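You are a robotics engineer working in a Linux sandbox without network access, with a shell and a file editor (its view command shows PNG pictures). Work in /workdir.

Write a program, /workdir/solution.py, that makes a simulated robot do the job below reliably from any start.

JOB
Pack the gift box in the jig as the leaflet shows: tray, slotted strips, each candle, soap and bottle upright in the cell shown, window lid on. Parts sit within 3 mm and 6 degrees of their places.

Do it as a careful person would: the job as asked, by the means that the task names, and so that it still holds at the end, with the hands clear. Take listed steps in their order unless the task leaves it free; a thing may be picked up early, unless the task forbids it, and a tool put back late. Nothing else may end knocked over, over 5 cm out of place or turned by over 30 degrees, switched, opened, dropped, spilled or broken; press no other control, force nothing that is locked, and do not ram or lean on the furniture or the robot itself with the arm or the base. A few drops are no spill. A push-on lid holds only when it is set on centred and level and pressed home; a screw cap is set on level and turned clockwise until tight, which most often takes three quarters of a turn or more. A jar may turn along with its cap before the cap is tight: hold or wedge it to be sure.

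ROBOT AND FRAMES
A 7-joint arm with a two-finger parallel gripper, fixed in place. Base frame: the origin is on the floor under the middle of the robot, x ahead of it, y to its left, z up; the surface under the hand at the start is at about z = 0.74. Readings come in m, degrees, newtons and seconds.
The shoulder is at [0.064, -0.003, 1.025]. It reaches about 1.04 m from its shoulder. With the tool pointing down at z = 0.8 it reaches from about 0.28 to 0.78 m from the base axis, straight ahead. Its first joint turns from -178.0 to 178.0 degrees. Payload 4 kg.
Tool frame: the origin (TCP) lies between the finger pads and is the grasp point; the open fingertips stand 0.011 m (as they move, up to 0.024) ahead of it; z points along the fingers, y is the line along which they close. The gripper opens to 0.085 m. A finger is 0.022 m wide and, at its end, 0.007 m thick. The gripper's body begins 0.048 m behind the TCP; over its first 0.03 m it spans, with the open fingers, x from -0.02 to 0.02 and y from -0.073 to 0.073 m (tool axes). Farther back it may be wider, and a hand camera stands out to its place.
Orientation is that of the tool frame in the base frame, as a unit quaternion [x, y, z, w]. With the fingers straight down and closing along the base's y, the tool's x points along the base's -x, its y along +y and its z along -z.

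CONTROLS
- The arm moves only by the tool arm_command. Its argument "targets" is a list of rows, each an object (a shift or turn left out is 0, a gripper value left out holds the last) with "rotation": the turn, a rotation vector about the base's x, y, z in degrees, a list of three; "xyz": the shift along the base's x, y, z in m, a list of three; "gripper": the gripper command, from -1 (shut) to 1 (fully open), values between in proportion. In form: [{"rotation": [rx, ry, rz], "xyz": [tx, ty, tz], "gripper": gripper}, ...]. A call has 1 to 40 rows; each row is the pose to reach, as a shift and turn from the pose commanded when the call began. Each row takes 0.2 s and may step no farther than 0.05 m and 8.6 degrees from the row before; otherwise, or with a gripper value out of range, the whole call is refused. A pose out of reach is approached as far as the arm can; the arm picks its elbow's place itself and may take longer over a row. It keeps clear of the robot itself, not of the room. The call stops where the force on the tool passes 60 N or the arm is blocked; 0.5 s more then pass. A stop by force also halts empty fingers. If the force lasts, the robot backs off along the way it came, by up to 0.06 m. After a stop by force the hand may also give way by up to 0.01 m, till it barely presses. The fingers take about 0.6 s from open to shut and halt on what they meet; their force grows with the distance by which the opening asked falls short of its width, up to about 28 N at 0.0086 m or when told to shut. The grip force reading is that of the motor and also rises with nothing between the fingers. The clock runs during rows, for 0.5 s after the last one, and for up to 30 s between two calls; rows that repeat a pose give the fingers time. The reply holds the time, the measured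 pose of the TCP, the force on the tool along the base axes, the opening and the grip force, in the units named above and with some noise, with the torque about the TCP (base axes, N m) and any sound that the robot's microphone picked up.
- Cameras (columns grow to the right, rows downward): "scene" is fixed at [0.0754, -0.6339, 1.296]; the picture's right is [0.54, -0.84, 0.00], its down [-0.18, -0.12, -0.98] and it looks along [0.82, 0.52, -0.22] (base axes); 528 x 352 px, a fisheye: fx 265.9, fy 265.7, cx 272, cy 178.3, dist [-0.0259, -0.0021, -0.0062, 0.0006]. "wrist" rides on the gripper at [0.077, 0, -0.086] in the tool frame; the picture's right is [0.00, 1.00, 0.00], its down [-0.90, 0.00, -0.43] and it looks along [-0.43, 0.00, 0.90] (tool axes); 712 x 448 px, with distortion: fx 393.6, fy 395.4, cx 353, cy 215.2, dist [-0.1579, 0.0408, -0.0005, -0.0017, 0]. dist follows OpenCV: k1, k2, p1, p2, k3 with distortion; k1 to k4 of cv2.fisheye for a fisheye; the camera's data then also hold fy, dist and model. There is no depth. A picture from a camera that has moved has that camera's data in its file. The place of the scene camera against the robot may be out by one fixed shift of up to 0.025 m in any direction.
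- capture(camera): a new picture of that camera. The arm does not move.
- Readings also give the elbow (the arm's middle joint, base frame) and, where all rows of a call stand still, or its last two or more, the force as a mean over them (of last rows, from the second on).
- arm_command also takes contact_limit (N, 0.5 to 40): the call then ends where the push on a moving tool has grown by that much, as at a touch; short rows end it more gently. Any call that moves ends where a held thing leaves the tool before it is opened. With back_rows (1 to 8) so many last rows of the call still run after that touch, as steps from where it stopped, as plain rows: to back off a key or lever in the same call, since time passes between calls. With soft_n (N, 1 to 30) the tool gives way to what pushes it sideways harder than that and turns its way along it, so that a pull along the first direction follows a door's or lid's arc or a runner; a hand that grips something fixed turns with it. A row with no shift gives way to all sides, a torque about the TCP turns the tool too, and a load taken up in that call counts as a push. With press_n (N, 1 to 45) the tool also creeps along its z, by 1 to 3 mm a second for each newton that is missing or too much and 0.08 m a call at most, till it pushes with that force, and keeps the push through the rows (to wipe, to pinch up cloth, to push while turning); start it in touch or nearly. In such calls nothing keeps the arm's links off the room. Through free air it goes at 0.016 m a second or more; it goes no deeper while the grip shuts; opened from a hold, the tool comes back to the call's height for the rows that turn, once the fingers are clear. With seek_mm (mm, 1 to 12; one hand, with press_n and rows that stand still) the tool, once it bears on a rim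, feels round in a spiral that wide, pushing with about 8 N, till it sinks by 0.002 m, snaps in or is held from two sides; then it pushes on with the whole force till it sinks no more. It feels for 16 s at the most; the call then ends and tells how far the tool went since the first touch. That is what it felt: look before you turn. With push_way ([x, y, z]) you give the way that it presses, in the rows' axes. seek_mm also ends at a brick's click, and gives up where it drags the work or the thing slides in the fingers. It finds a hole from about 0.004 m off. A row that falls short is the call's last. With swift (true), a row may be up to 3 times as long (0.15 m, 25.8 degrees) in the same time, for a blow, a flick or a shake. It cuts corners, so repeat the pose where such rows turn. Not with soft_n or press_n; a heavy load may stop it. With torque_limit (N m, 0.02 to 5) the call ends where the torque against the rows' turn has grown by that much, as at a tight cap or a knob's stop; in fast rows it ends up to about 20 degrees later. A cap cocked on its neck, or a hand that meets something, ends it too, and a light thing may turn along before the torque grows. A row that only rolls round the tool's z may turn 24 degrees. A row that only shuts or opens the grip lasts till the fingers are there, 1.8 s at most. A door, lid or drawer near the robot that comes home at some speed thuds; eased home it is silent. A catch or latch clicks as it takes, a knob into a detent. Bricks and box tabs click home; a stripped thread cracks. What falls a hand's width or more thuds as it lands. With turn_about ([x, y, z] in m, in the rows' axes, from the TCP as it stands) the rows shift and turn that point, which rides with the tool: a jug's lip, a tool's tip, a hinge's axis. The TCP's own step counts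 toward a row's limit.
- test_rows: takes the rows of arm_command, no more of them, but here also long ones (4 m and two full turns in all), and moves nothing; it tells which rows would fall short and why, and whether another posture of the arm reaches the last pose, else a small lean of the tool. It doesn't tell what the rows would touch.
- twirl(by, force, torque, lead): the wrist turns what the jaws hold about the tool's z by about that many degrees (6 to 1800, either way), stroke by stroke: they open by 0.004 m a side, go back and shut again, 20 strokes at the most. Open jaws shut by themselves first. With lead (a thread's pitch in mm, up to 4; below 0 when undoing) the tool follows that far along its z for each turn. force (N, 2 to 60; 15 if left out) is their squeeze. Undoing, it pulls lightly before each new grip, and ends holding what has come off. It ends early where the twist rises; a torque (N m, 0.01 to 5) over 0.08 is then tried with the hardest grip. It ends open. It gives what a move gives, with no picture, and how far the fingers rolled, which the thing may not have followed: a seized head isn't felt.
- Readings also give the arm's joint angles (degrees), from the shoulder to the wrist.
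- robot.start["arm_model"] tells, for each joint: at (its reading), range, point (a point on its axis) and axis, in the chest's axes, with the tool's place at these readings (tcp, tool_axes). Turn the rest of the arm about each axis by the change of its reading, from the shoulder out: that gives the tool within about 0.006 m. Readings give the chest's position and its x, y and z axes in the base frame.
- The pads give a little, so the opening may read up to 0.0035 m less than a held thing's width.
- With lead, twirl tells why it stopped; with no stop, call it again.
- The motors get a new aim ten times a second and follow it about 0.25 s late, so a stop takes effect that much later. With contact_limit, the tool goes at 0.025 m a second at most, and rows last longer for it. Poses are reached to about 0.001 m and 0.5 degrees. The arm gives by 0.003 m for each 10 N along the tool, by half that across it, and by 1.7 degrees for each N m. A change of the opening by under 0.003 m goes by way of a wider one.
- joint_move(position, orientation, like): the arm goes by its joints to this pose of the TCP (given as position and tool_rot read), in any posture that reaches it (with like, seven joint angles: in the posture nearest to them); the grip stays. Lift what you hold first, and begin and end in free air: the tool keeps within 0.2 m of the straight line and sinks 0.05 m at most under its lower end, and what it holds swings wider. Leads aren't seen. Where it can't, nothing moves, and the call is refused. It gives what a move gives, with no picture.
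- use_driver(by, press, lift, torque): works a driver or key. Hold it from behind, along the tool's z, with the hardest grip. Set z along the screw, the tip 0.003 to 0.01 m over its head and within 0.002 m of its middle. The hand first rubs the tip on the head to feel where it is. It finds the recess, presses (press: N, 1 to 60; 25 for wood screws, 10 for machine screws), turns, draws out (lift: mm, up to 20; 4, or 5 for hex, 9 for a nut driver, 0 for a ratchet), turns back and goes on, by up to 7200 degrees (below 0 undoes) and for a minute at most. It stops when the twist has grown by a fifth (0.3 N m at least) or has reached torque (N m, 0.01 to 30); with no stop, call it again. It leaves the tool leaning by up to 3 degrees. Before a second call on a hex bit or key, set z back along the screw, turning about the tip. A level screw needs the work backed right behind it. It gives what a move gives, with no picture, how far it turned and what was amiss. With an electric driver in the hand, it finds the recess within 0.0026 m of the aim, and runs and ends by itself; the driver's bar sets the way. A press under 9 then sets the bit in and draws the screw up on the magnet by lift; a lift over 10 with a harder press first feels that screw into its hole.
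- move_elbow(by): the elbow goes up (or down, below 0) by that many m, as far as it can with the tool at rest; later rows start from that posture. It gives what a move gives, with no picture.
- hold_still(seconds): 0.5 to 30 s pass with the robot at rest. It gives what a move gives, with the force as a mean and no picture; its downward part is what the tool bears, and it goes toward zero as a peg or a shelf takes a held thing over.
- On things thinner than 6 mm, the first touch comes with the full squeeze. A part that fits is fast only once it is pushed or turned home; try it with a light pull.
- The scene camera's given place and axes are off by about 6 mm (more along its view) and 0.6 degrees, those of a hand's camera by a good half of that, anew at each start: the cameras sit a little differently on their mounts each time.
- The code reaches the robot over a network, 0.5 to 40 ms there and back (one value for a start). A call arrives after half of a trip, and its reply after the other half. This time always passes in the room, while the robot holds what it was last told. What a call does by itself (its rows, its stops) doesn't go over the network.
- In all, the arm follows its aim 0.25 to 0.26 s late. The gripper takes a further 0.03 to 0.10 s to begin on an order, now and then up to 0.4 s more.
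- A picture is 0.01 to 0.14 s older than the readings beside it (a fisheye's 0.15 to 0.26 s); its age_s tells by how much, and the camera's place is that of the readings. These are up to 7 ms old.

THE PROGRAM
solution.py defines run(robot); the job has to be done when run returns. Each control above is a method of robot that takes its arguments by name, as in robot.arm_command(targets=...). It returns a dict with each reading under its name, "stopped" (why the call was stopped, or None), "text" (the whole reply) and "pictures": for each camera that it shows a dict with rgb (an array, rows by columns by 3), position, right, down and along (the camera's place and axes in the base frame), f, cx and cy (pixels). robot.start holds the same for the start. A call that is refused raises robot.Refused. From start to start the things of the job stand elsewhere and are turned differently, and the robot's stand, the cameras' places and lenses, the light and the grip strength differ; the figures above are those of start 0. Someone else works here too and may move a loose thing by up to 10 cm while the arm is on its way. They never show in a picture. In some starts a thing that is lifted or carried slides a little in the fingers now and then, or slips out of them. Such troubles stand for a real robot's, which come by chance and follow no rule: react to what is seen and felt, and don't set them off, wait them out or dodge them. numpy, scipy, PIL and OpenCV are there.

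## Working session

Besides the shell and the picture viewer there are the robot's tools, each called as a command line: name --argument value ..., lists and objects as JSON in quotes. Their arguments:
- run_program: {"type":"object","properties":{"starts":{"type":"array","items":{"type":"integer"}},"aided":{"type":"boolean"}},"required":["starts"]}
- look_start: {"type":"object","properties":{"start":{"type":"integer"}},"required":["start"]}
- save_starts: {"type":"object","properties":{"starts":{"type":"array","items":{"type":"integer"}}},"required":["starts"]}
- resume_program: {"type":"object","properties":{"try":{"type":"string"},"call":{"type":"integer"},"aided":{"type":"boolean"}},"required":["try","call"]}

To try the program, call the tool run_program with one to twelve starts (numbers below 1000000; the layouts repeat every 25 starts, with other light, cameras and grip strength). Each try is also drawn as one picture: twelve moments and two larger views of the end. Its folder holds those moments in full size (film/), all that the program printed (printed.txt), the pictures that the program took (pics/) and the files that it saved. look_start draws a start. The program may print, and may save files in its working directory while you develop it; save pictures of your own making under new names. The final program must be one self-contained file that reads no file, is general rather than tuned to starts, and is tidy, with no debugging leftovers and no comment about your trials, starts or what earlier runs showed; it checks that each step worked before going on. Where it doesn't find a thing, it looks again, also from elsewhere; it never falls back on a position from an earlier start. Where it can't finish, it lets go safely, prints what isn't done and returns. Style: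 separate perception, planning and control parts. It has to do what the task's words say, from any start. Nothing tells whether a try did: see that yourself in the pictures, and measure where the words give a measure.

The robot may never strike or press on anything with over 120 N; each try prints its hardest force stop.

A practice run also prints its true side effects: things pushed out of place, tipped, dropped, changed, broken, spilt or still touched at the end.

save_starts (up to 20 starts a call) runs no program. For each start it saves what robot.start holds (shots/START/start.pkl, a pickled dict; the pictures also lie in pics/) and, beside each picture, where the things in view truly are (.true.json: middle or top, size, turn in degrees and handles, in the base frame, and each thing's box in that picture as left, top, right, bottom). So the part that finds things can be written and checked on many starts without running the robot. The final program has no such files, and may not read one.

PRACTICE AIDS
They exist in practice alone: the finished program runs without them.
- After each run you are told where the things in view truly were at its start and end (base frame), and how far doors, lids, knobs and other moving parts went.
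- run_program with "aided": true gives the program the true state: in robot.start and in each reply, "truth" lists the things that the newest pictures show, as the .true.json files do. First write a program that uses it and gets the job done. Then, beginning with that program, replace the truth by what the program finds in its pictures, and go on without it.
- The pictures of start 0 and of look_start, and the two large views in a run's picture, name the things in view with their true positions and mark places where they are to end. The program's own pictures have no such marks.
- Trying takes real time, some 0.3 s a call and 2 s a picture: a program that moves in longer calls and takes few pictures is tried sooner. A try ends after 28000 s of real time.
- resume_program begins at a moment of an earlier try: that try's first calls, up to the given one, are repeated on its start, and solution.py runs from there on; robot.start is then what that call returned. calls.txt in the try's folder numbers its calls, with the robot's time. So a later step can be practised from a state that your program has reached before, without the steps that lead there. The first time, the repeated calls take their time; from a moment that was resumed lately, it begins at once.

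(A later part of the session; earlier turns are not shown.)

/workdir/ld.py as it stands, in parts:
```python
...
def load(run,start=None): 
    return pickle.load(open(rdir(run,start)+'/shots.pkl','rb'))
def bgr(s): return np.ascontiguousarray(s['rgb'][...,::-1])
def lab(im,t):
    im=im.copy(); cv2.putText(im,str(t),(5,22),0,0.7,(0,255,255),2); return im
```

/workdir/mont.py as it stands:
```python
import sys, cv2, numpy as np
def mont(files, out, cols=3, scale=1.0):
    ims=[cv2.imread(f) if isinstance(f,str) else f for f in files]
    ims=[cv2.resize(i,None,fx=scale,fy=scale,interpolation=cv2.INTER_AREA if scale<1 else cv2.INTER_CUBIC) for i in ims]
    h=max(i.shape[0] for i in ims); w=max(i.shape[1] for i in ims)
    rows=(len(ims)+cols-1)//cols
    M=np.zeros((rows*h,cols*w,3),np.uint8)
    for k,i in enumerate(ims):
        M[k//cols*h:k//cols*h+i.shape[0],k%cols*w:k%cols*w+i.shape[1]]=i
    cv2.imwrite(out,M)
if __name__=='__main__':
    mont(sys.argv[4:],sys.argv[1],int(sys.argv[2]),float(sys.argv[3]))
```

View /workdir/v/a.png

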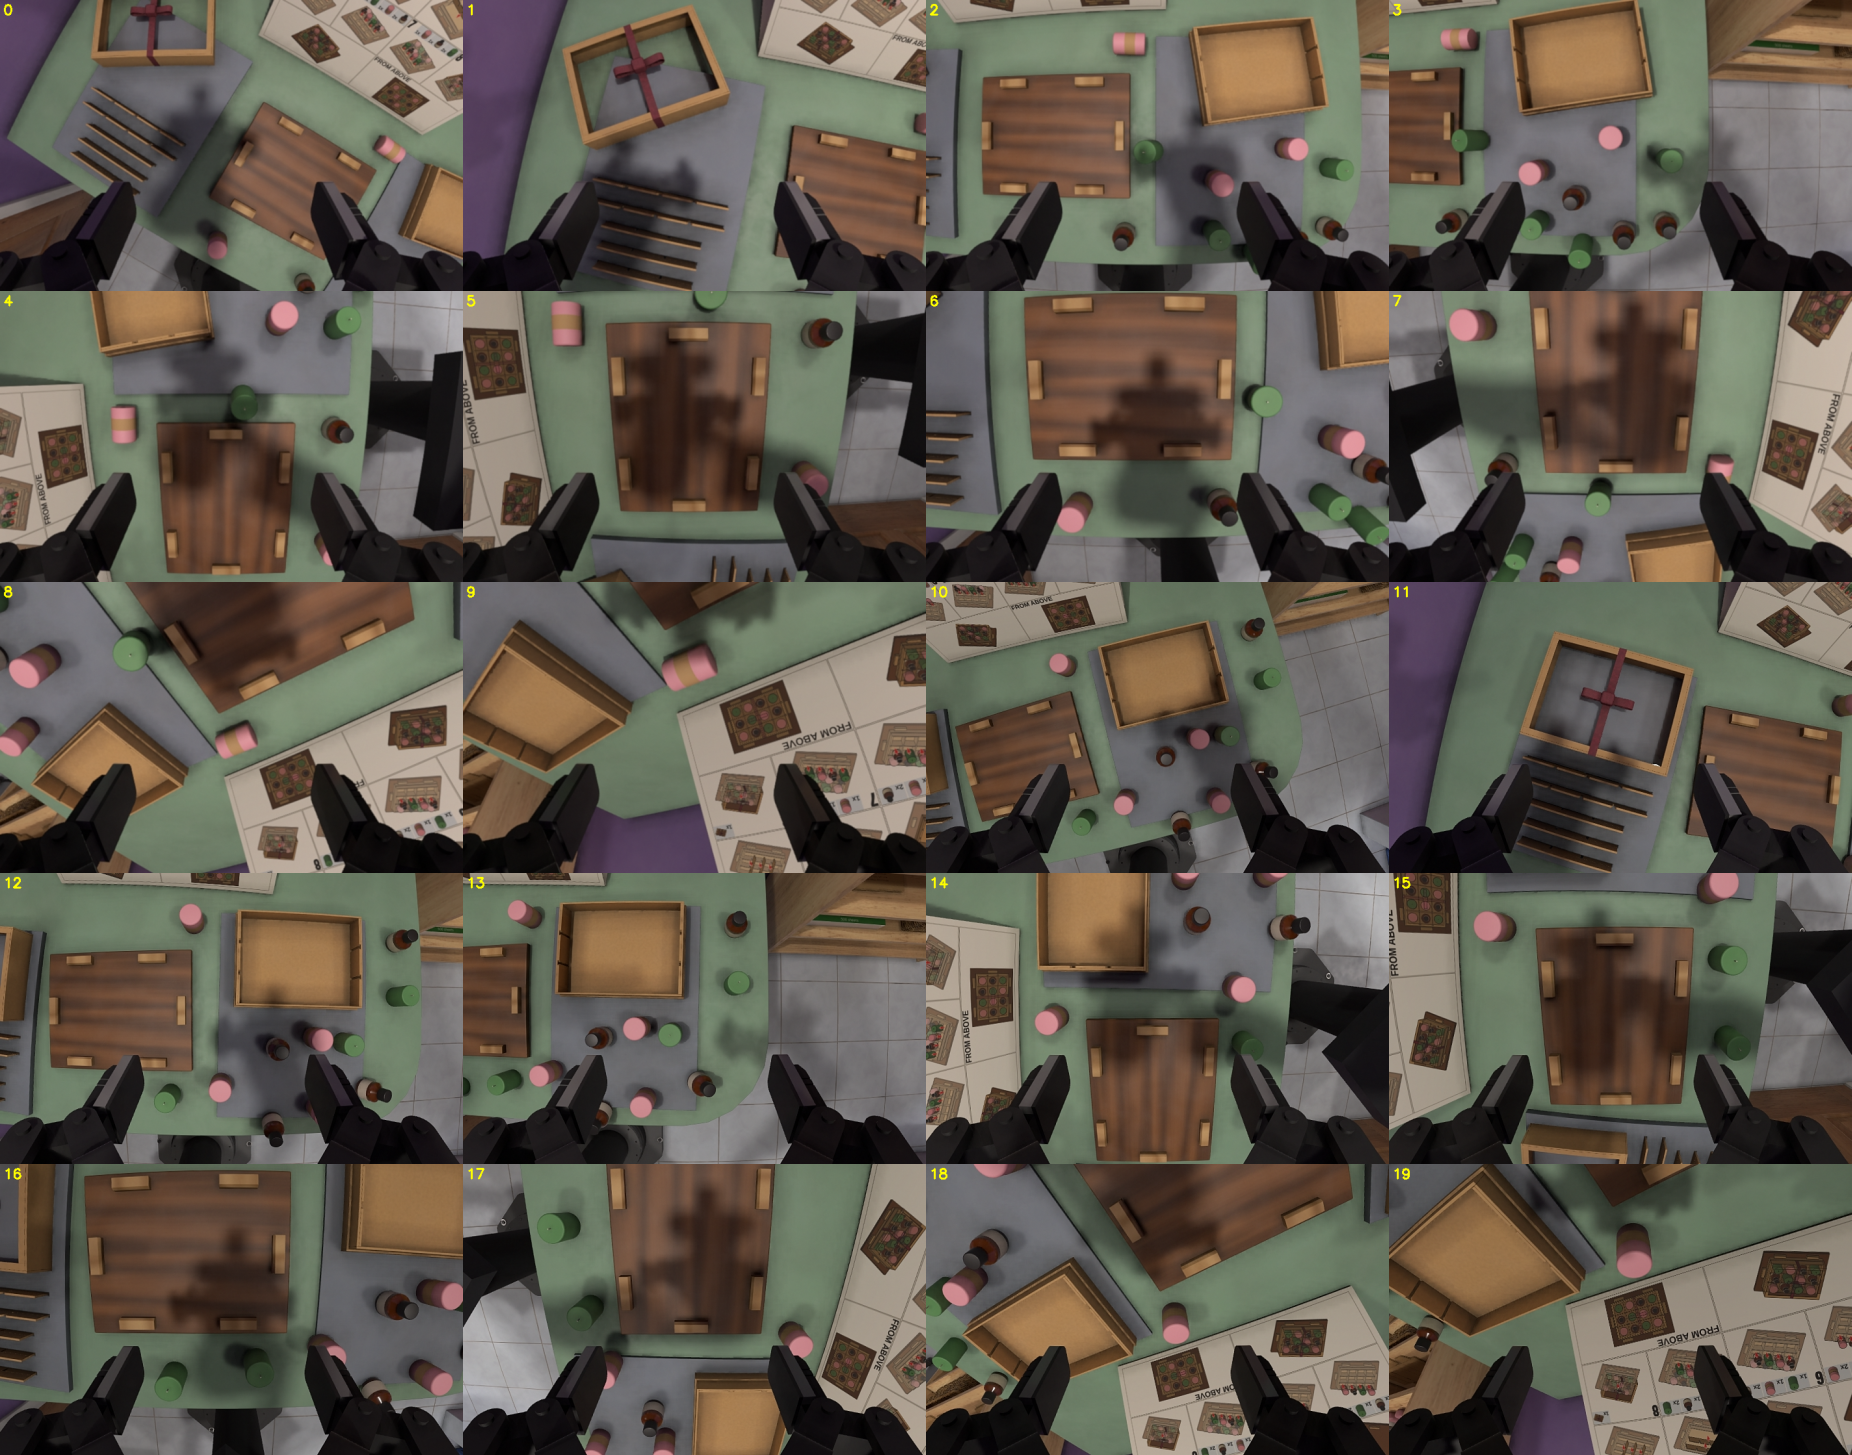

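```bash
cd /workdir && ls && cat solution.py && cat geo.py && cat ld.py && cat fitjig.py
```

```text
base0.py
exp
fitjig.py
geo.py
kin.py
ld.py
mont.py
pics
runs
shots
solution.py
start0
t.py
tr.py
v
x5.npy
import numpy as np, pickle, time
from scipy.spatial.transform import Rotation as Rot
np.set_printoptions(precision=4,suppress=True,linewidth=150)
def Rz(a): return Rot.from_euler('z',a,degrees=True).as_matrix()
def Ry(a): return Rot.from_euler('y',a,degrees=True).as_matrix()
def Rx(a): return Rot.from_euler('x',a,degrees=True).as_matrix()
def tool(yaw,pitch=0,roll=0): return Rz(yaw)@Ry(pitch)@Rx(180+roll)
def wrap(a): return (a+180)%360-180
CAM=np.array([0.077,0,-0.086]); ALONG=np.array([-0.43,0,0.903])
S0=np.array([0.06,0,1.025])
def coords(p,R):
    az=np.degrees(np.arctan2(p[1],p[0]-0.06)); y,pi,ro=Rot.from_matrix(R@Rx(180)).as_euler('ZYX',degrees=True)
    return np.array([az,np.hypot(p[0]-0.06,p[1]),p[2],wrap(y-az),pi,ro])
def uncoords(c):
    a=np.radians(c[0]); return np.array([0.06+c[1]*np.cos(a),c[1]*np.sin(a),c[2]]),tool(c[0]+c[3],c[4],c[5])
class Arm:
    def __init__(s,robot):
        s.r=robot; s.upd(robot.start); s.sync(); s.shots=[]; s.t0=time.time()
    def sync(s): s.cp,s.cR=s.p.copy(),s.R.copy()
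    def upd(s,r):
        s.last=r; s.p=np.array(r['position']); s.R=Rot.from_quat(r['tool_rot']).as_matrix(); s.q=np.array(r['joint angles']); s.w=r['gripper_width']; s.F=np.array(r['wrist_force']); s.M=np.array(r['moment']); return r
    def T(s,n=''): print(n,'t',round(time.time()-s.t0),s.last['time'],s.p,'e',((s.p-s.cp)*1000).round(1),np.degrees(Rot.from_matrix(s.R@s.cR.T).as_rotvec()).round(1),'q',s.q,'w',s.w,'F',s.F,s.M,s.last['stopped'])
    def jm(s,p,R):
        c=coords(p,R)
        s.upd(s.r.joint_move(position=list(map(float,p)),orientation=list(Rot.from_matrix(R).as_quat()),like=[c[0],25,0,70,0,70,c[3]])); s.cp,s.cR=np.array(p,float),R
    def send(s,poses,g=None,**kw):
        while poses:
            rows=[]
            for p,R in poses[:40]:
                w=Rot.from_matrix(R@s.cR.T).as_rotvec(degrees=True)
                if np.linalg.norm(w)>165: break
                rows.append(dict(xyz=list(p-s.cp),rotation=list(w)))
                if g is not None: rows[-1]['gripper']=float(np.clip(g/0.0425-1,-1,1))
            s.upd(s.r.arm_command(targets=rows,**kw)); s.cp,s.cR=poses[len(rows)-1]; poses=poses[len(rows):]
            if s.last['stopped'] or np.linalg.norm(s.p-s.cp)>0.006: s.T('STOP'); s.sync(); return False
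        return True
    def arc(s,p,R,**kw):
        a,b=coords(s.cp,s.cR),coords(p,R); d=b-a
        n=int(max(1,np.ceil(np.hypot(np.radians(d[0])*max(a[1],b[1]),np.hypot(d[1],d[2]))/0.046),np.ceil((np.linalg.norm([d[0]+d[3],d[4],d[5]]))/8)))
        return s.send([uncoords(a+d*k/n) for k in range(1,n+1)]+[(np.array(p,float),R)],**kw)
    def lin(s,p,R=None,step=0.04,**kw):
        R=s.cR if R is None else R
        d=np.array(p)-s.cp; w=Rot.from_matrix(R@s.cR.T).as_rotvec(degrees=True)
        n=int(max(1,np.ceil(np.linalg.norm(d)/step),np.ceil(np.linalg.norm(w)/8)))
        return s.send([(s.cp+d*k/n,Rot.from_rotvec(w*k/n,degrees=True).as_matrix()@s.cR) for k in range(1,n+1)],**kw)
    def grip(s,w): return s.send([(s.cp,s.cR)]*2,g=w)
    def shot(s,tag='',cam='wrist'):
        r=s.r.capture(camera=cam); c=dict(r['pictures'][cam]); c.update(tag=tag,tp=s.p.copy(),tR=s.R.copy(),w=s.w,truth=r.get('truth')); s.shots.append(c); return c
    def camat(s,c,yaw,pitch,tag):
        R=tool(yaw,pitch); s.arc(np.array(c)-R@CAM,R); s.T(tag); return s.shot(tag)
    def view(s,t,dist,yaw,pitch,tag='',up=0.2):
        R=tool(yaw,pitch); a=ALONG+up*np.array([0.903,0,0.43]); a/=np.linalg.norm(a)
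        return s.camat(np.array(t)-R@a*dist,yaw,pitch,tag)
    def save(s): pickle.dump(s.shots,open('shots.pkl','wb'))
def run(robot):
    A=Arm(robot)
    R=tool(30,-25); A.jm(uncoords([30,0.58,1.15,0,0,0])[0],R); A.T('first'); c=A.shot('first')
    T=[t for t in robot.start['truth']+c['truth'] if t['name']=='long strip']
    t=max(T,key=lambda t:np.hypot(*t['centre'][:2])); yaw=0 if t['yaw']<-70 else 45
    B=Rz(yaw); J=np.array(t['centre'])+B@[0.04,-0.37,0]; J[2]=0.752
    def at(u,v,z): return J+B@[u,v,z]
    def az(p): return np.degrees(np.arctan2(p[1],p[0]-0.06))
    A.camat(at(0.0,0.33,0.42),yaw+10,-33,'left')
    A.camat(at(0.0,-0.15,0.45),yaw,-25,'mid')
    A.camat(at(-0.02,-0.40,0.45),yaw,-25,'right')
    A.camat(at(0.0,-0.17,0.40),yaw-90,-15,'side')
    A.view(J,0.36,yaw-90,-10,'jig',0.1)
    A.view(J,0.34,yaw,-15,'jig')
    A.view(J,0.36,yaw+90,-5,'jig',0.1)
    A.camat(at(-0.06,0,0.30),yaw+150,10,'jig')
    A.camat(at(0.0,-0.02,0.24),yaw+150,25,'leaf')
    A.save()
import numpy as np, cv2
from scipy.spatial.transform import Rotation as Rot
from scipy.ndimage import map_coordinates
from scipy.optimize import least_squares
from ld import *
np.set_printoptions(precision=4,suppress=True,linewidth=160)
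def camRC(s,cal=np.zeros(6)):
    R=np.array([s['right'],s['down'],s['along']]).T
    U,_,V=np.linalg.svd(R); R=U@V
    return R@Rot.from_rotvec(cal[3:6]).as_matrix(), np.array(s['position'])+R@cal[:3]
def proj(s,X,cal=np.zeros(6)):
    R,c=camRC(s,cal); Y=(np.asarray(X,float)-c)@R
    z=np.maximum(Y[...,2],1e-3); x=Y[...,0]/z; y=Y[...,1]/z; r2=x*x+y*y
    k1,k2,p1,p2,k3=s['dist']; r2c=np.minimum(r2,3); d=1+k1*r2c+k2*r2c**2
    xd=x*d+2*p1*x*y+p2*(r2+2*x*x); yd=y*d+p1*(r2+2*y*y)+2*p2*x*y
    e=cal[6:] if len(cal)>6 else np.zeros(4)
    return np.stack([s['f']*(1+e[0])*xd*(1+e[3]*r2c)+s['cx']+e[1],s['fy']*(1+e[0])*yd*(1+e[3]*r2c)+s['cy']+e[2]],-1)
def ray(s,uv,cal=np.zeros(6)):
    R,c=camRC(s,cal); K=np.array([[s['f'],0,s['cx']],[0,s['fy'],s['cy']],[0,0,1]])
    n=cv2.undistortPointsIter(np.asarray(uv,float).reshape(-1,1,2),K,np.array(s['dist'],float),None,None,(3,50,1e-9)).reshape(-1,2)
    return c,np.c_[n,np.ones(len(n))]@R.T
def onz(s,uv,z,cal=np.zeros(6)):
    c,d=ray(s,uv,cal); return c+d*((z-c[2])/d[:,2])[:,None]
def plane(s,o,ex,ey,w,h,res,cal=np.zeros(6),grid=0):
    u=np.arange(-w/2,w/2,res); v=np.arange(-h/2,h/2,res); U,V=np.meshgrid(u,v)
    X=np.array(o)+U[...,None]*np.array(ex)+V[...,None]*np.array(ey)
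    P=proj(s,X,cal).astype(np.float32)
    im=cv2.remap(bgr(s),P[...,0],P[...,1],cv2.INTER_CUBIC)
    if grid:
        for k in np.arange(-40,41)*grid:
            x=int(round((k+w/2)/res)); y=int(round((k+h/2)/res))
            for kk in np.arange(-40,41)*grid:
                yy=int(round((kk+h/2)/res))
                if 0<=x<im.shape[1] and 0<=yy<im.shape[0]: im[yy,x]=(255,255,0) if abs(k)>1e-6 and abs(kk)>1e-6 else (255,255,255)
    return im
def pose(x): 
    return Rot.from_rotvec([x[4],x[5],0]).as_matrix()@Rot.from_rotvec([0,0,x[3]]).as_matrix(), np.array(x[:3])
def samples(segs,n):
    A=np.array([s[0] for s in segs],float);B=np.array([s[1] for s in segs],float)
    t=(np.arange(n)+0.5)/n*0.9+0.05
    P=A[:,None]+(B-A)[:,None]*t[None,:,None]; D=np.repeat((B-A)[:,None],n,1)
    D=D/np.linalg.norm(D,axis=-1,keepdims=True)
    return P.reshape(-1,3),D.reshape(-1,3)
def fmask(s):
    m=np.ones(s['rgb'].shape[:2],np.uint8)
    cv2.fillPoly(m,[np.array([[0,360],[70,350],[170,270],[218,270],[222,350],[190,448],[0,448]]),np.array([[712,360],[620,350],[520,270],[470,270],[468,350],[500,448],[712,448]])],0)
    m[:4]=0;m[-4:]=0;m[:,:4]=0;m[:,-4:]=0
    return m
def find(s,X,D,cal,rng,w=(1,1,1),pol=None,thr=2):
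    p=proj(s,X,cal); t=proj(s,X+D*1e-3,cal)-p; t/=np.linalg.norm(t,axis=1,keepdims=True)+1e-9; n=np.c_[-t[:,1],t[:,0]]
    k=np.arange(-rng-0.5,rng+0.51,0.25)
    im=s.setdefault('fl',s['rgb'].astype(np.float32))
    prof=0
    for a in (-2,-1,0,1,2):
        Q=(p[:,None]+n[:,None]*k[None,:,None]+t[:,None]*a).astype(np.float32)
        prof=prof+cv2.remap(im,Q[...,0],Q[...,1],cv2.INTER_CUBIC)/5
    g=prof[:,4:]-prof[:,:-4]; kk=k[2:-2]
    G=np.linalg.norm(g,axis=2) if pol is None else np.einsum('nkc,nc->nk',g,pol)
    i=np.clip(G.argmax(1),1,len(kk)-2); r=np.arange(len(p))
    a,b,c=G[r,i-1],G[r,i],G[r,i+1]
    off=kk[i]+0.25*0.5*(a-c)/np.minimum(a-2*b+c,-1e-6)
    m=fmask(s); pi=np.round(p).astype(int); ins=(pi[:,0]>=0)&(pi[:,0]<712)&(pi[:,1]>=0)&(pi[:,1]<448)
    ok=ins&(b>=a)&(b>=c)&(b>thr); ok[ins]&=m[pi[ins,1],pi[ins,0]]>0
    return p+n*off[:,None],n,ok
def draw(s,X,cal,sc=2,im=None,col=(0,255,255)):
    if im is None: im=cv2.resize(bgr(s),None,fx=sc,fy=sc,interpolation=cv2.INTER_CUBIC)
    for u,v in proj(s,X,cal):
        if 0<=u<712 and 0<=v<448: cv2.circle(im,(int(round(((u+.5)*sc-.5)*16)),int(round(((v+.5)*sc-.5)*16))),12,col,-1,cv2.LINE_AA,4)
    return im
import pickle, cv2, numpy as np, glob
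from mont import mont
def rdir(run,start=None):
    return glob.glob(f'/workdir/runs/{run:03d}_start'+('*' if start is None else str(start)))[0]
def load(run,start=None): 
    return pickle.load(open(rdir(run,start)+'/shots.pkl','rb'))
def bgr(s): return np.ascontiguousarray(s['rgb'][...,::-1])
def lab(im,t):
    im=im.copy(); cv2.putText(im,str(t),(5,22),0,0.7,(0,255,255),2); return im
from geo import *
S=load(5); V=[S[i] for i in range(1,10)]
# jig frame: x long axis
def segs(d,which):
    L,W,h,bl,ox,oy,px=d
    out=[]
    c=[(-L,-W),(L,-W),(L,W),(-L,W)]
    for i in range(4): out.append(((*c[i],0),(*c[(i+1)%4],0)))
    if which:
      for sx in(-1,1):
        out.append(((sx*ox,-sx*bl,h),(sx*ox,sx*bl,h)))
        for sy in(-1,1):
            out.append(((sx*px+sy*bl,sy*oy,h),(sx*px-sy*bl,sy*oy,h)))
            out.append(((sx*ox,sy*bl,h),(sx*(ox-0.012),sy*bl,h))[::sx*sy])
            for e in (-1,1): out.append(((sx*px+e*bl,sy*(oy-0.012),h),(sx*px+e*bl,sy*oy,h))[::e*sy])
    return out
x=np.r_[np.zeros(6),0.575,0.138,0.752,-np.pi/2,0,0, 0.14,0.11,0.01,0.025,0.132,0.102,0.072]
def pts(x,which):
    s=segs(x[12:19],which); P,D=samples(s[:4],40)
    if which: P2,D2=samples(s[4:],6); P=np.r_[P,P2];D=np.r_[D,D2]
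    R,t=pose(x[6:12]); return P@R.T+t,D@R.T
for rng,which in [(14,0),(8,0),(3,0),(5,1),(3,1),(2,1),(1.5,1)]:
    P,D=pts(x,which); obs=[]
    for s in V:
        R,c=camRC(s,x[:6]); out=np.cross(D,[0,0,1]); 
        pol=np.tile([-1,1.,0],(len(P),1)); pol[160:]=[-.5,-.5,-.3]
        q,n,ok=find(s,P,D,x[:6],rng,pol=pol,thr=4)
        vis=((c-P)*out).sum(1)<0
        if rng<4: ok&=vis
        obs.append((q,n,ok))
    x0=x.copy()
    def res(x):
        P,D=pts(x,which)
        return np.concatenate([(((proj(s,P,x[:6])-q)*n).sum(1))[ok] for s,(q,n,ok) in zip(V,obs)]+[(x-x0)*5])
    r=least_squares(res,x,loss='cauchy',f_scale=max(0.2,rng/6),x_scale=1e-3); x=r.x
    print(rng,len(r.fun),np.median(np.abs(r.fun)),x[:3]*1000,np.degrees(x[3:6]),x[6:9],np.degrees(x[9:12]),x[12:]*1000)
np.save('x5.npy',x)
P,D=pts(x,1)
mont([draw(V[i],P,x[:6],1.4) for i in (0,1,3,4,5,8)],'v/a.png',2)
xx=np.r_[x,np.zeros(4)]
def res(z):
    P,D=pts(z,1); cal=np.r_[z[:6],z[19],z[20]*400,z[21]*400,z[22]]
    return np.concatenate([(((proj(s,P,cal)-q)*n).sum(1))[ok] for s,(q,n,ok) in zip(V,obs)])
r=least_squares(res,xx,loss='cauchy',f_scale=0.3,x_scale=1e-3); z=r.x
print(np.median(np.abs(r.fun)),z[:3]*1000,np.degrees(z[3:6]),z[6:9],np.degrees(z[9:12]),z[12:19]*1000,z[19],z[20:22]*400,z[22])
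for s,(q,n,ok) in zip(V,obs):
    def rr(d):
        P,D=pts(x,1); return (((proj(s,P+[d[0],d[1],0],x[:6])-q)*n).sum(1))[ok]
    r=least_squares(rr,np.zeros(2),loss='cauchy',f_scale=0.3,x_scale=1e-3); print(s['age_s'],r.x*1000,np.median(np.abs(rr([0,0]))),np.median(np.abs(r.fun)))
```

```bash
cd /workdir && cat kin.py; cat base0.py; cat tr.py; ls runs; ls runs/008_start0 runs/008_start0/pics | head -50
```

```text
import numpy as np, pickle
from scipy.spatial.transform import Rotation as Rot
class Kin:
    def __init__(s, start):
        m=start['arm_model']; c=np.array(start['chest position'])
        s.at=np.radians(m['at']); s.lim=np.radians(m['range']); s.pt=np.array(m['point'])+c
        s.ax=np.array(m['axis']); s.ax/=np.linalg.norm(s.ax,axis=1)[:,None]
        s.tcp=np.array(m['tcp'])+c; s.R=np.array(m['tool_axes']).T
    def fk(s,q):
        R=np.eye(3); t=np.zeros(3); P=[];A=[]
        for k in range(7):
            p=R@s.pt[k]+t; a=R@s.ax[k]; P.append(p);A.append(a)
            Q=Rot.from_rotvec(a*(q[k]-s.at[k])).as_matrix()
            R=Q@R; t=Q@(t-p)+p
        return R@s.tcp+t, R@s.R, np.array(P), np.array(A)
    def ik(s,p,R,q0,n=100):
        q=q0.copy()
        for i in range(n):
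            x,M,P,A=s.fk(q)
            e=np.r_[p-x,0.3*Rot.from_matrix(R@M.T).as_rotvec()]
            if np.linalg.norm(e)<1e-4: break
            J=np.vstack([np.cross(A,x-P).T,0.3*A.T])
            dq=J.T@np.linalg.solve(J@J.T+1e-4*np.eye(6),e)
            dq*=min(1,0.3/np.abs(dq).max())
            q=np.clip(q+dq,s.lim[:,0],s.lim[:,1])
        return q,np.linalg.norm(e)
if __name__=='__main__':
    d=pickle.load(open('shots/0/start.pkl','rb')); K=Kin(d)
    np.set_printoptions(precision=4,suppress=True)
    print(K.fk(np.zeros(7)))
    for z in (0.78,0.82,0.9,1.0):
      for pitch in (-20,-10,0,10,20,30,45,60,90):
        ok=[]
        for r in np.arange(0.2,1.15,0.01):
            R=Rot.from_euler('y',180-pitch,degrees=True).as_matrix()
            q,e=K.ik(np.array([r,0,z]),R,np.radians([0,30,0,70,0,70,170]),60)
            if e<1e-3: ok.append(r)
        print(z,pitch,round(min(ok),2),round(max(ok),2))
import numpy as np, pickle, time
from scipy.spatial.transform import Rotation as Rot
np.set_printoptions(precision=4,suppress=True,linewidth=150)
def Rz(a): return Rot.from_euler('z',a,degrees=True).as_matrix()
def Ry(a): return Rot.from_euler('y',a,degrees=True).as_matrix()
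def Rx(a): return Rot.from_euler('x',a,degrees=True).as_matrix()
def tool(yaw,pitch=0):
    "yaw: direction of tool x (camera side); pitch>0: camera looks more level"
    return Rz(yaw)@Ry(pitch)@Rx(180)
CAM=np.array([0.077,0,-0.086]); ALONG=np.array([-0.43,0,0.903])
class Kin:
    def __init__(s, start):
        m=start['arm_model']; c=np.array(start['chest position'])
        s.at=np.radians(m['at']); s.lim=np.radians(m['range']); s.pt=np.array(m['point'])+c
        s.ax=np.array(m['axis']); s.ax/=np.linalg.norm(s.ax,axis=1)[:,None]
        s.tcp=np.array(m['tcp'])+c; s.R=np.array(m['tool_axes']).T
    def fk(s,q):
        R=np.eye(3); t=np.zeros(3); P=[];A=[]
        for k in range(7):
            p=R@s.pt[k]+t; a=R@s.ax[k]; P.append(p);A.append(a)
            Q=Rot.from_rotvec(a*(q[k]-s.at[k])).as_matrix()
            R=Q@R; t=Q@(t-p)+p
        return R@s.tcp+t, R@s.R, np.array(P), np.array(A)
    def ik(s,p,R,n=80):
        az=np.arctan2(p[1],p[0]-0.06); best=None
        for q7 in (0,2,-2):
            q=np.array([az,0.6,0,1.3,0,1.2,q7])
            for i in range(n):
                x,M,P,A=s.fk(q)
                e=np.r_[p-x,0.3*Rot.from_matrix(R@M.T).as_rotvec()]
                if np.linalg.norm(e)<1e-4: return q
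                J=np.vstack([np.cross(A,x-P).T,0.3*A.T]); J[:,2]*=0.2
                dq=J.T@np.linalg.solve(J@J.T+1e-4*np.eye(6),e); dq[2]*=0.2
                dq*=min(1,0.3/np.abs(dq).max())
                q=np.clip(q+dq,s.lim[:,0]+0.03,s.lim[:,1]-0.03)
        return None
class Arm:
    def __init__(s,robot):
        s.r=robot; s.K=Kin(robot.start); s.upd(robot.start); s.shots=[]
    def upd(s,r):
        s.last=r; s.p=np.array(r['position']); s.R=Rot.from_quat(r['tool_rot']).as_matrix(); s.q=np.array(r['joint angles']); s.w=r['gripper_width']; return r
    def jm(s,p,R):
        q=s.K.ik(np.array(p),R)
        if q is None: print('no ik',p); return False
        try: s.upd(s.r.joint_move(position=list(map(float,p)),orientation=list(Rot.from_matrix(R).as_quat()),like=list(np.degrees(q))))
        except s.r.Refused as e: print('refused',p,e); return False
        return True
    def lin(s,p,R=None,g=None,step=0.04,**kw):
        d=np.array(p)-s.p; w=np.zeros(3) if R is None else Rot.from_matrix(R@s.R.T).as_rotvec(degrees=True)
        n=int(max(1,np.ceil(np.linalg.norm(d)/step),np.ceil(np.linalg.norm(w)/8)))
        rows=[dict(xyz=list(d*k/n),rotation=list(w*k/n)) for k in range(1,n+1)]
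        if g is not None:
            for r in rows: r['gripper']=g
        return s.upd(s.r.arm_command(targets=rows,**kw))
    def grip(s,w):
        return s.upd(s.r.arm_command(targets=[dict(gripper=float(np.clip(w/0.0425-1,-1,1)))]*2))
    def shot(s,tag='',cam='wrist'):
        c=s.r.capture(camera=cam)['pictures'][cam]; c=dict(c); c.update(tag=tag,tp=s.p.copy(),tR=s.R.copy(),w=s.w); s.shots.append(c); return c
    def view(s,t,dist,yaw,pitch,tag='',up=0.2):
        R=tool(yaw,pitch); a=ALONG+up*np.array([0.903,0,0.43]); a/=np.linalg.norm(a)
        p=np.array(t)-R@a*dist-R@CAM
        if p[2]<0.84: print('low',p); return
        hi=max(p[2],s.p[2],0.93)
        if s.p[2]<hi-0.01: s.lin([s.p[0],s.p[1],hi])
        if s.jm([p[0],p[1],hi],R):
            if hi>p[2]+0.001: s.lin(p,R)
            return s.shot(tag)
    def save(s): pickle.dump(s.shots,open('shots.pkl','wb'))
import json,pickle,glob,sys
for s in range(25):
    T={}
    for f in glob.glob(f'shots/{s}/pics/*.true.json'):
        for t in json.load(open(f))['things']:
            T[(t['name'],tuple(t.get('centre',t.get('top',[]))))]=t
    d=pickle.load(open(f'shots/{s}/start.pkl','rb'))
    print('==',s,d['position'],d['tool_rot'],d['joint angles'],d['chest position'], d['pictures']['scene']['position'])
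    for k,t in sorted(T.items()):
        if t['name'] in('green candle','oil bottle','pink soap') and t['tilt']==0: continue
        if t['name']=='short strip': continue
        print('  ',t['name'],t.get('centre'),t['size'],t['yaw'],t['tilt'],t['foot_top_z'])
    print('  counts',{n:sum(k[0]==n for k in T) for n in set(k[0] for k in T)})
002_start1
004_start0
005_start0
006_start2
007_start2
008_start0
008_start3
008_start5
runs/008_start0:
calls.txt
film
film.png
pics
printed.txt
shots.pkl
solution.py

runs/008_start0/pics:
000_scene.json
000_scene.png
000_wrist.json
000_wrist.png
003_wrist.json
003_wrist.png
005_wrist.json
005_wrist.png
007_wrist.json
007_wrist.png
010_wrist.json
010_wrist.png
012_wrist.json
012_wrist.png
014_wrist.json
014_wrist.png
017_wrist.json
017_wrist.png
019_wrist.json
019_wrist.png
022_wrist.json
022_wrist.png
024_wrist.json
024_wrist.png
```

```bash
cd /workdir && python3 -c "
from ld import *
S=load(8,0)
mont([lab(bgr(s),s['tag']) for s in S[:6]],'v/a.png',2)
mont([lab(bgr(s),s['tag']) for s in S[6:]],'v/b.png',2)
for s in S: print(s['tag'],np.round(s['position'],3),np.round(s['tp'],3))
for t in S[2]['truth']: print(t)
"; cat runs/008_start0/calls.txt | head -40
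```

```text
first [0.592 0.306 1.26 ] [0.563 0.29  1.15 ]
left [0.577 0.438 1.171] [0.56  0.435 1.058]
mid [ 0.574 -0.044  1.2  ] [ 0.542 -0.043  1.09 ]
right [ 0.557 -0.293  1.2  ] [ 0.524 -0.292  1.09 ]
side [ 0.576 -0.062  1.149] [ 0.577 -0.01   1.047]
jig [0.577 0.046 1.104] [0.577 0.107 1.007]
jig [0.571 0.107 1.093] [0.52  0.108 0.99 ]
jig [0.578 0.199 1.099] [0.578 0.13  1.007]
jig [0.518 0.107 1.053] [0.596 0.063 0.982]
leaf [0.577 0.09  0.991] [0.669 0.038 0.946]
{'name': 'kraft tray', 'centre': [0.694, -0.23, 0.766], 'size': [0.227, 0.168, 0.04], 'yaw': -82.0, 'tilt': 0, 'foot_top_z': [0.746, 0.786]}
{'name': 'long strip', 'centre': [0.505, 0.479, 0.762], 'size': [0.214, 0.003, 0.036], 'yaw': -92.0, 'tilt': 0, 'foot_top_z': [0.744, 0.78]}
{'name': 'long strip', 'centre': [0.538, 0.478, 0.762], 'size': [0.214, 0.003, 0.036], 'yaw': -92.0, 'tilt': 0, 'foot_top_z': [0.744, 0.78]}
{'name': 'short strip', 'centre': [0.406, 0.482, 0.762], 'size': [0.155, 0.003, 0.036], 'yaw': -92.0, 'tilt': 0, 'foot_top_z': [0.744, 0.78]}
{'name': 'short strip', 'centre': [0.439, 0.481, 0.762], 'size': [0.155, 0.003, 0.036], 'yaw': -92.0, 'tilt': 0, 'foot_top_z': [0.744, 0.78]}
{'name': 'short strip', 'centre': [0.472, 0.48, 0.762], 'size': [0.155, 0.003, 0.036], 'yaw': -92.0, 'tilt': 0, 'foot_top_z': [0.744, 0.78]}
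{'name': 'green candle', 'centre': [0.552, -0.036, 0.77], 'size': [0.038, 0.038, 0.052], 'yaw': 55.0, 'tilt': 16, 'foot_top_z': [0.738, 0.802]}
{'name': 'oil bottle', 'centre': [0.39, -0.304, 0.776], 'size': [0.038, 0.038, 0.06], 'yaw': -119.0, 'tilt': 0, 'foot_top_z': [0.746, 0.806]}
{'name': 'pink soap', 'centre': [0.499, -0.154, 0.773], 'size': [0.038, 0.038, 0.054], 'yaw': 57.0, 'tilt': 0, 'foot_top_z': [0.746, 0.8]}
{'name': 'green candle', 'centre': [0.518, -0.381, 0.766], 'size': [0.038, 0.038, 0.052], 'yaw': -50.0, 'tilt': 0, 'foot_top_z': [0.74, 0.792]}
{'name': 'oil bottle', 'centre': [0.454, -0.22, 0.776], 'size': [0.038, 0.038, 0.06], 'yaw': -3.0, 'tilt': 0, 'foot_top_z': [0.746, 0.806]}
{'name': 'pink soap', 'centre': [0.397, 0.216, 0.767], 'size': [0.038, 0.038, 0.054], 'yaw': 58.0, 'tilt': 0, 'foot_top_z': [0.74, 0.794]}
{'name': 'green candle', 'centre': [0.361, -0.231, 0.769], 'size': [0.038, 0.038, 0.052], 'yaw': -121.0, 'tilt': 12, 'foot_top_z': [0.738, 0.799]}
{'name': 'oil bottle', 'centre': [0.404, -0.378, 0.77], 'size': [0.038, 0.038, 0.06], 'yaw': 72.0, 'tilt': 0, 'foot_top_z': [0.74, 0.8]}
{'name': 'pink soap', 'centre': [0.738, -0.001, 0.759], 'size': [0.038, 0.038, 0.054], 'yaw': 179.0, 'tilt': 90, 'foot_top_z': [0.736, 0.782]}
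{'name': 'green candle', 'centre': [0.408, -0.152, 0.772], 'size': [0.038, 0.038, 0.052], 'yaw': -90.0, 'tilt': 0, 'foot_top_z': [0.746, 0.798]}
1 7.3 s joint_move
2 7.3 s capture
3 8.8 s arm_command
4 8.8 s capture
5 12.1 s arm_command
6 12.1 s capture
7 14.1 s arm_command
8 14.1 s capture
9 17.2 s arm_command
10 17.2 s capture
11 18.7 s arm_command
12 18.7 s capture
13 21.8 s arm_command
14 21.8 s capture
15 25.0 s arm_command
16 25.0 s capture
17 27.3 s arm_command
18 27.3 s capture
19 28.4 s arm_command
20 28.4 s capture
```

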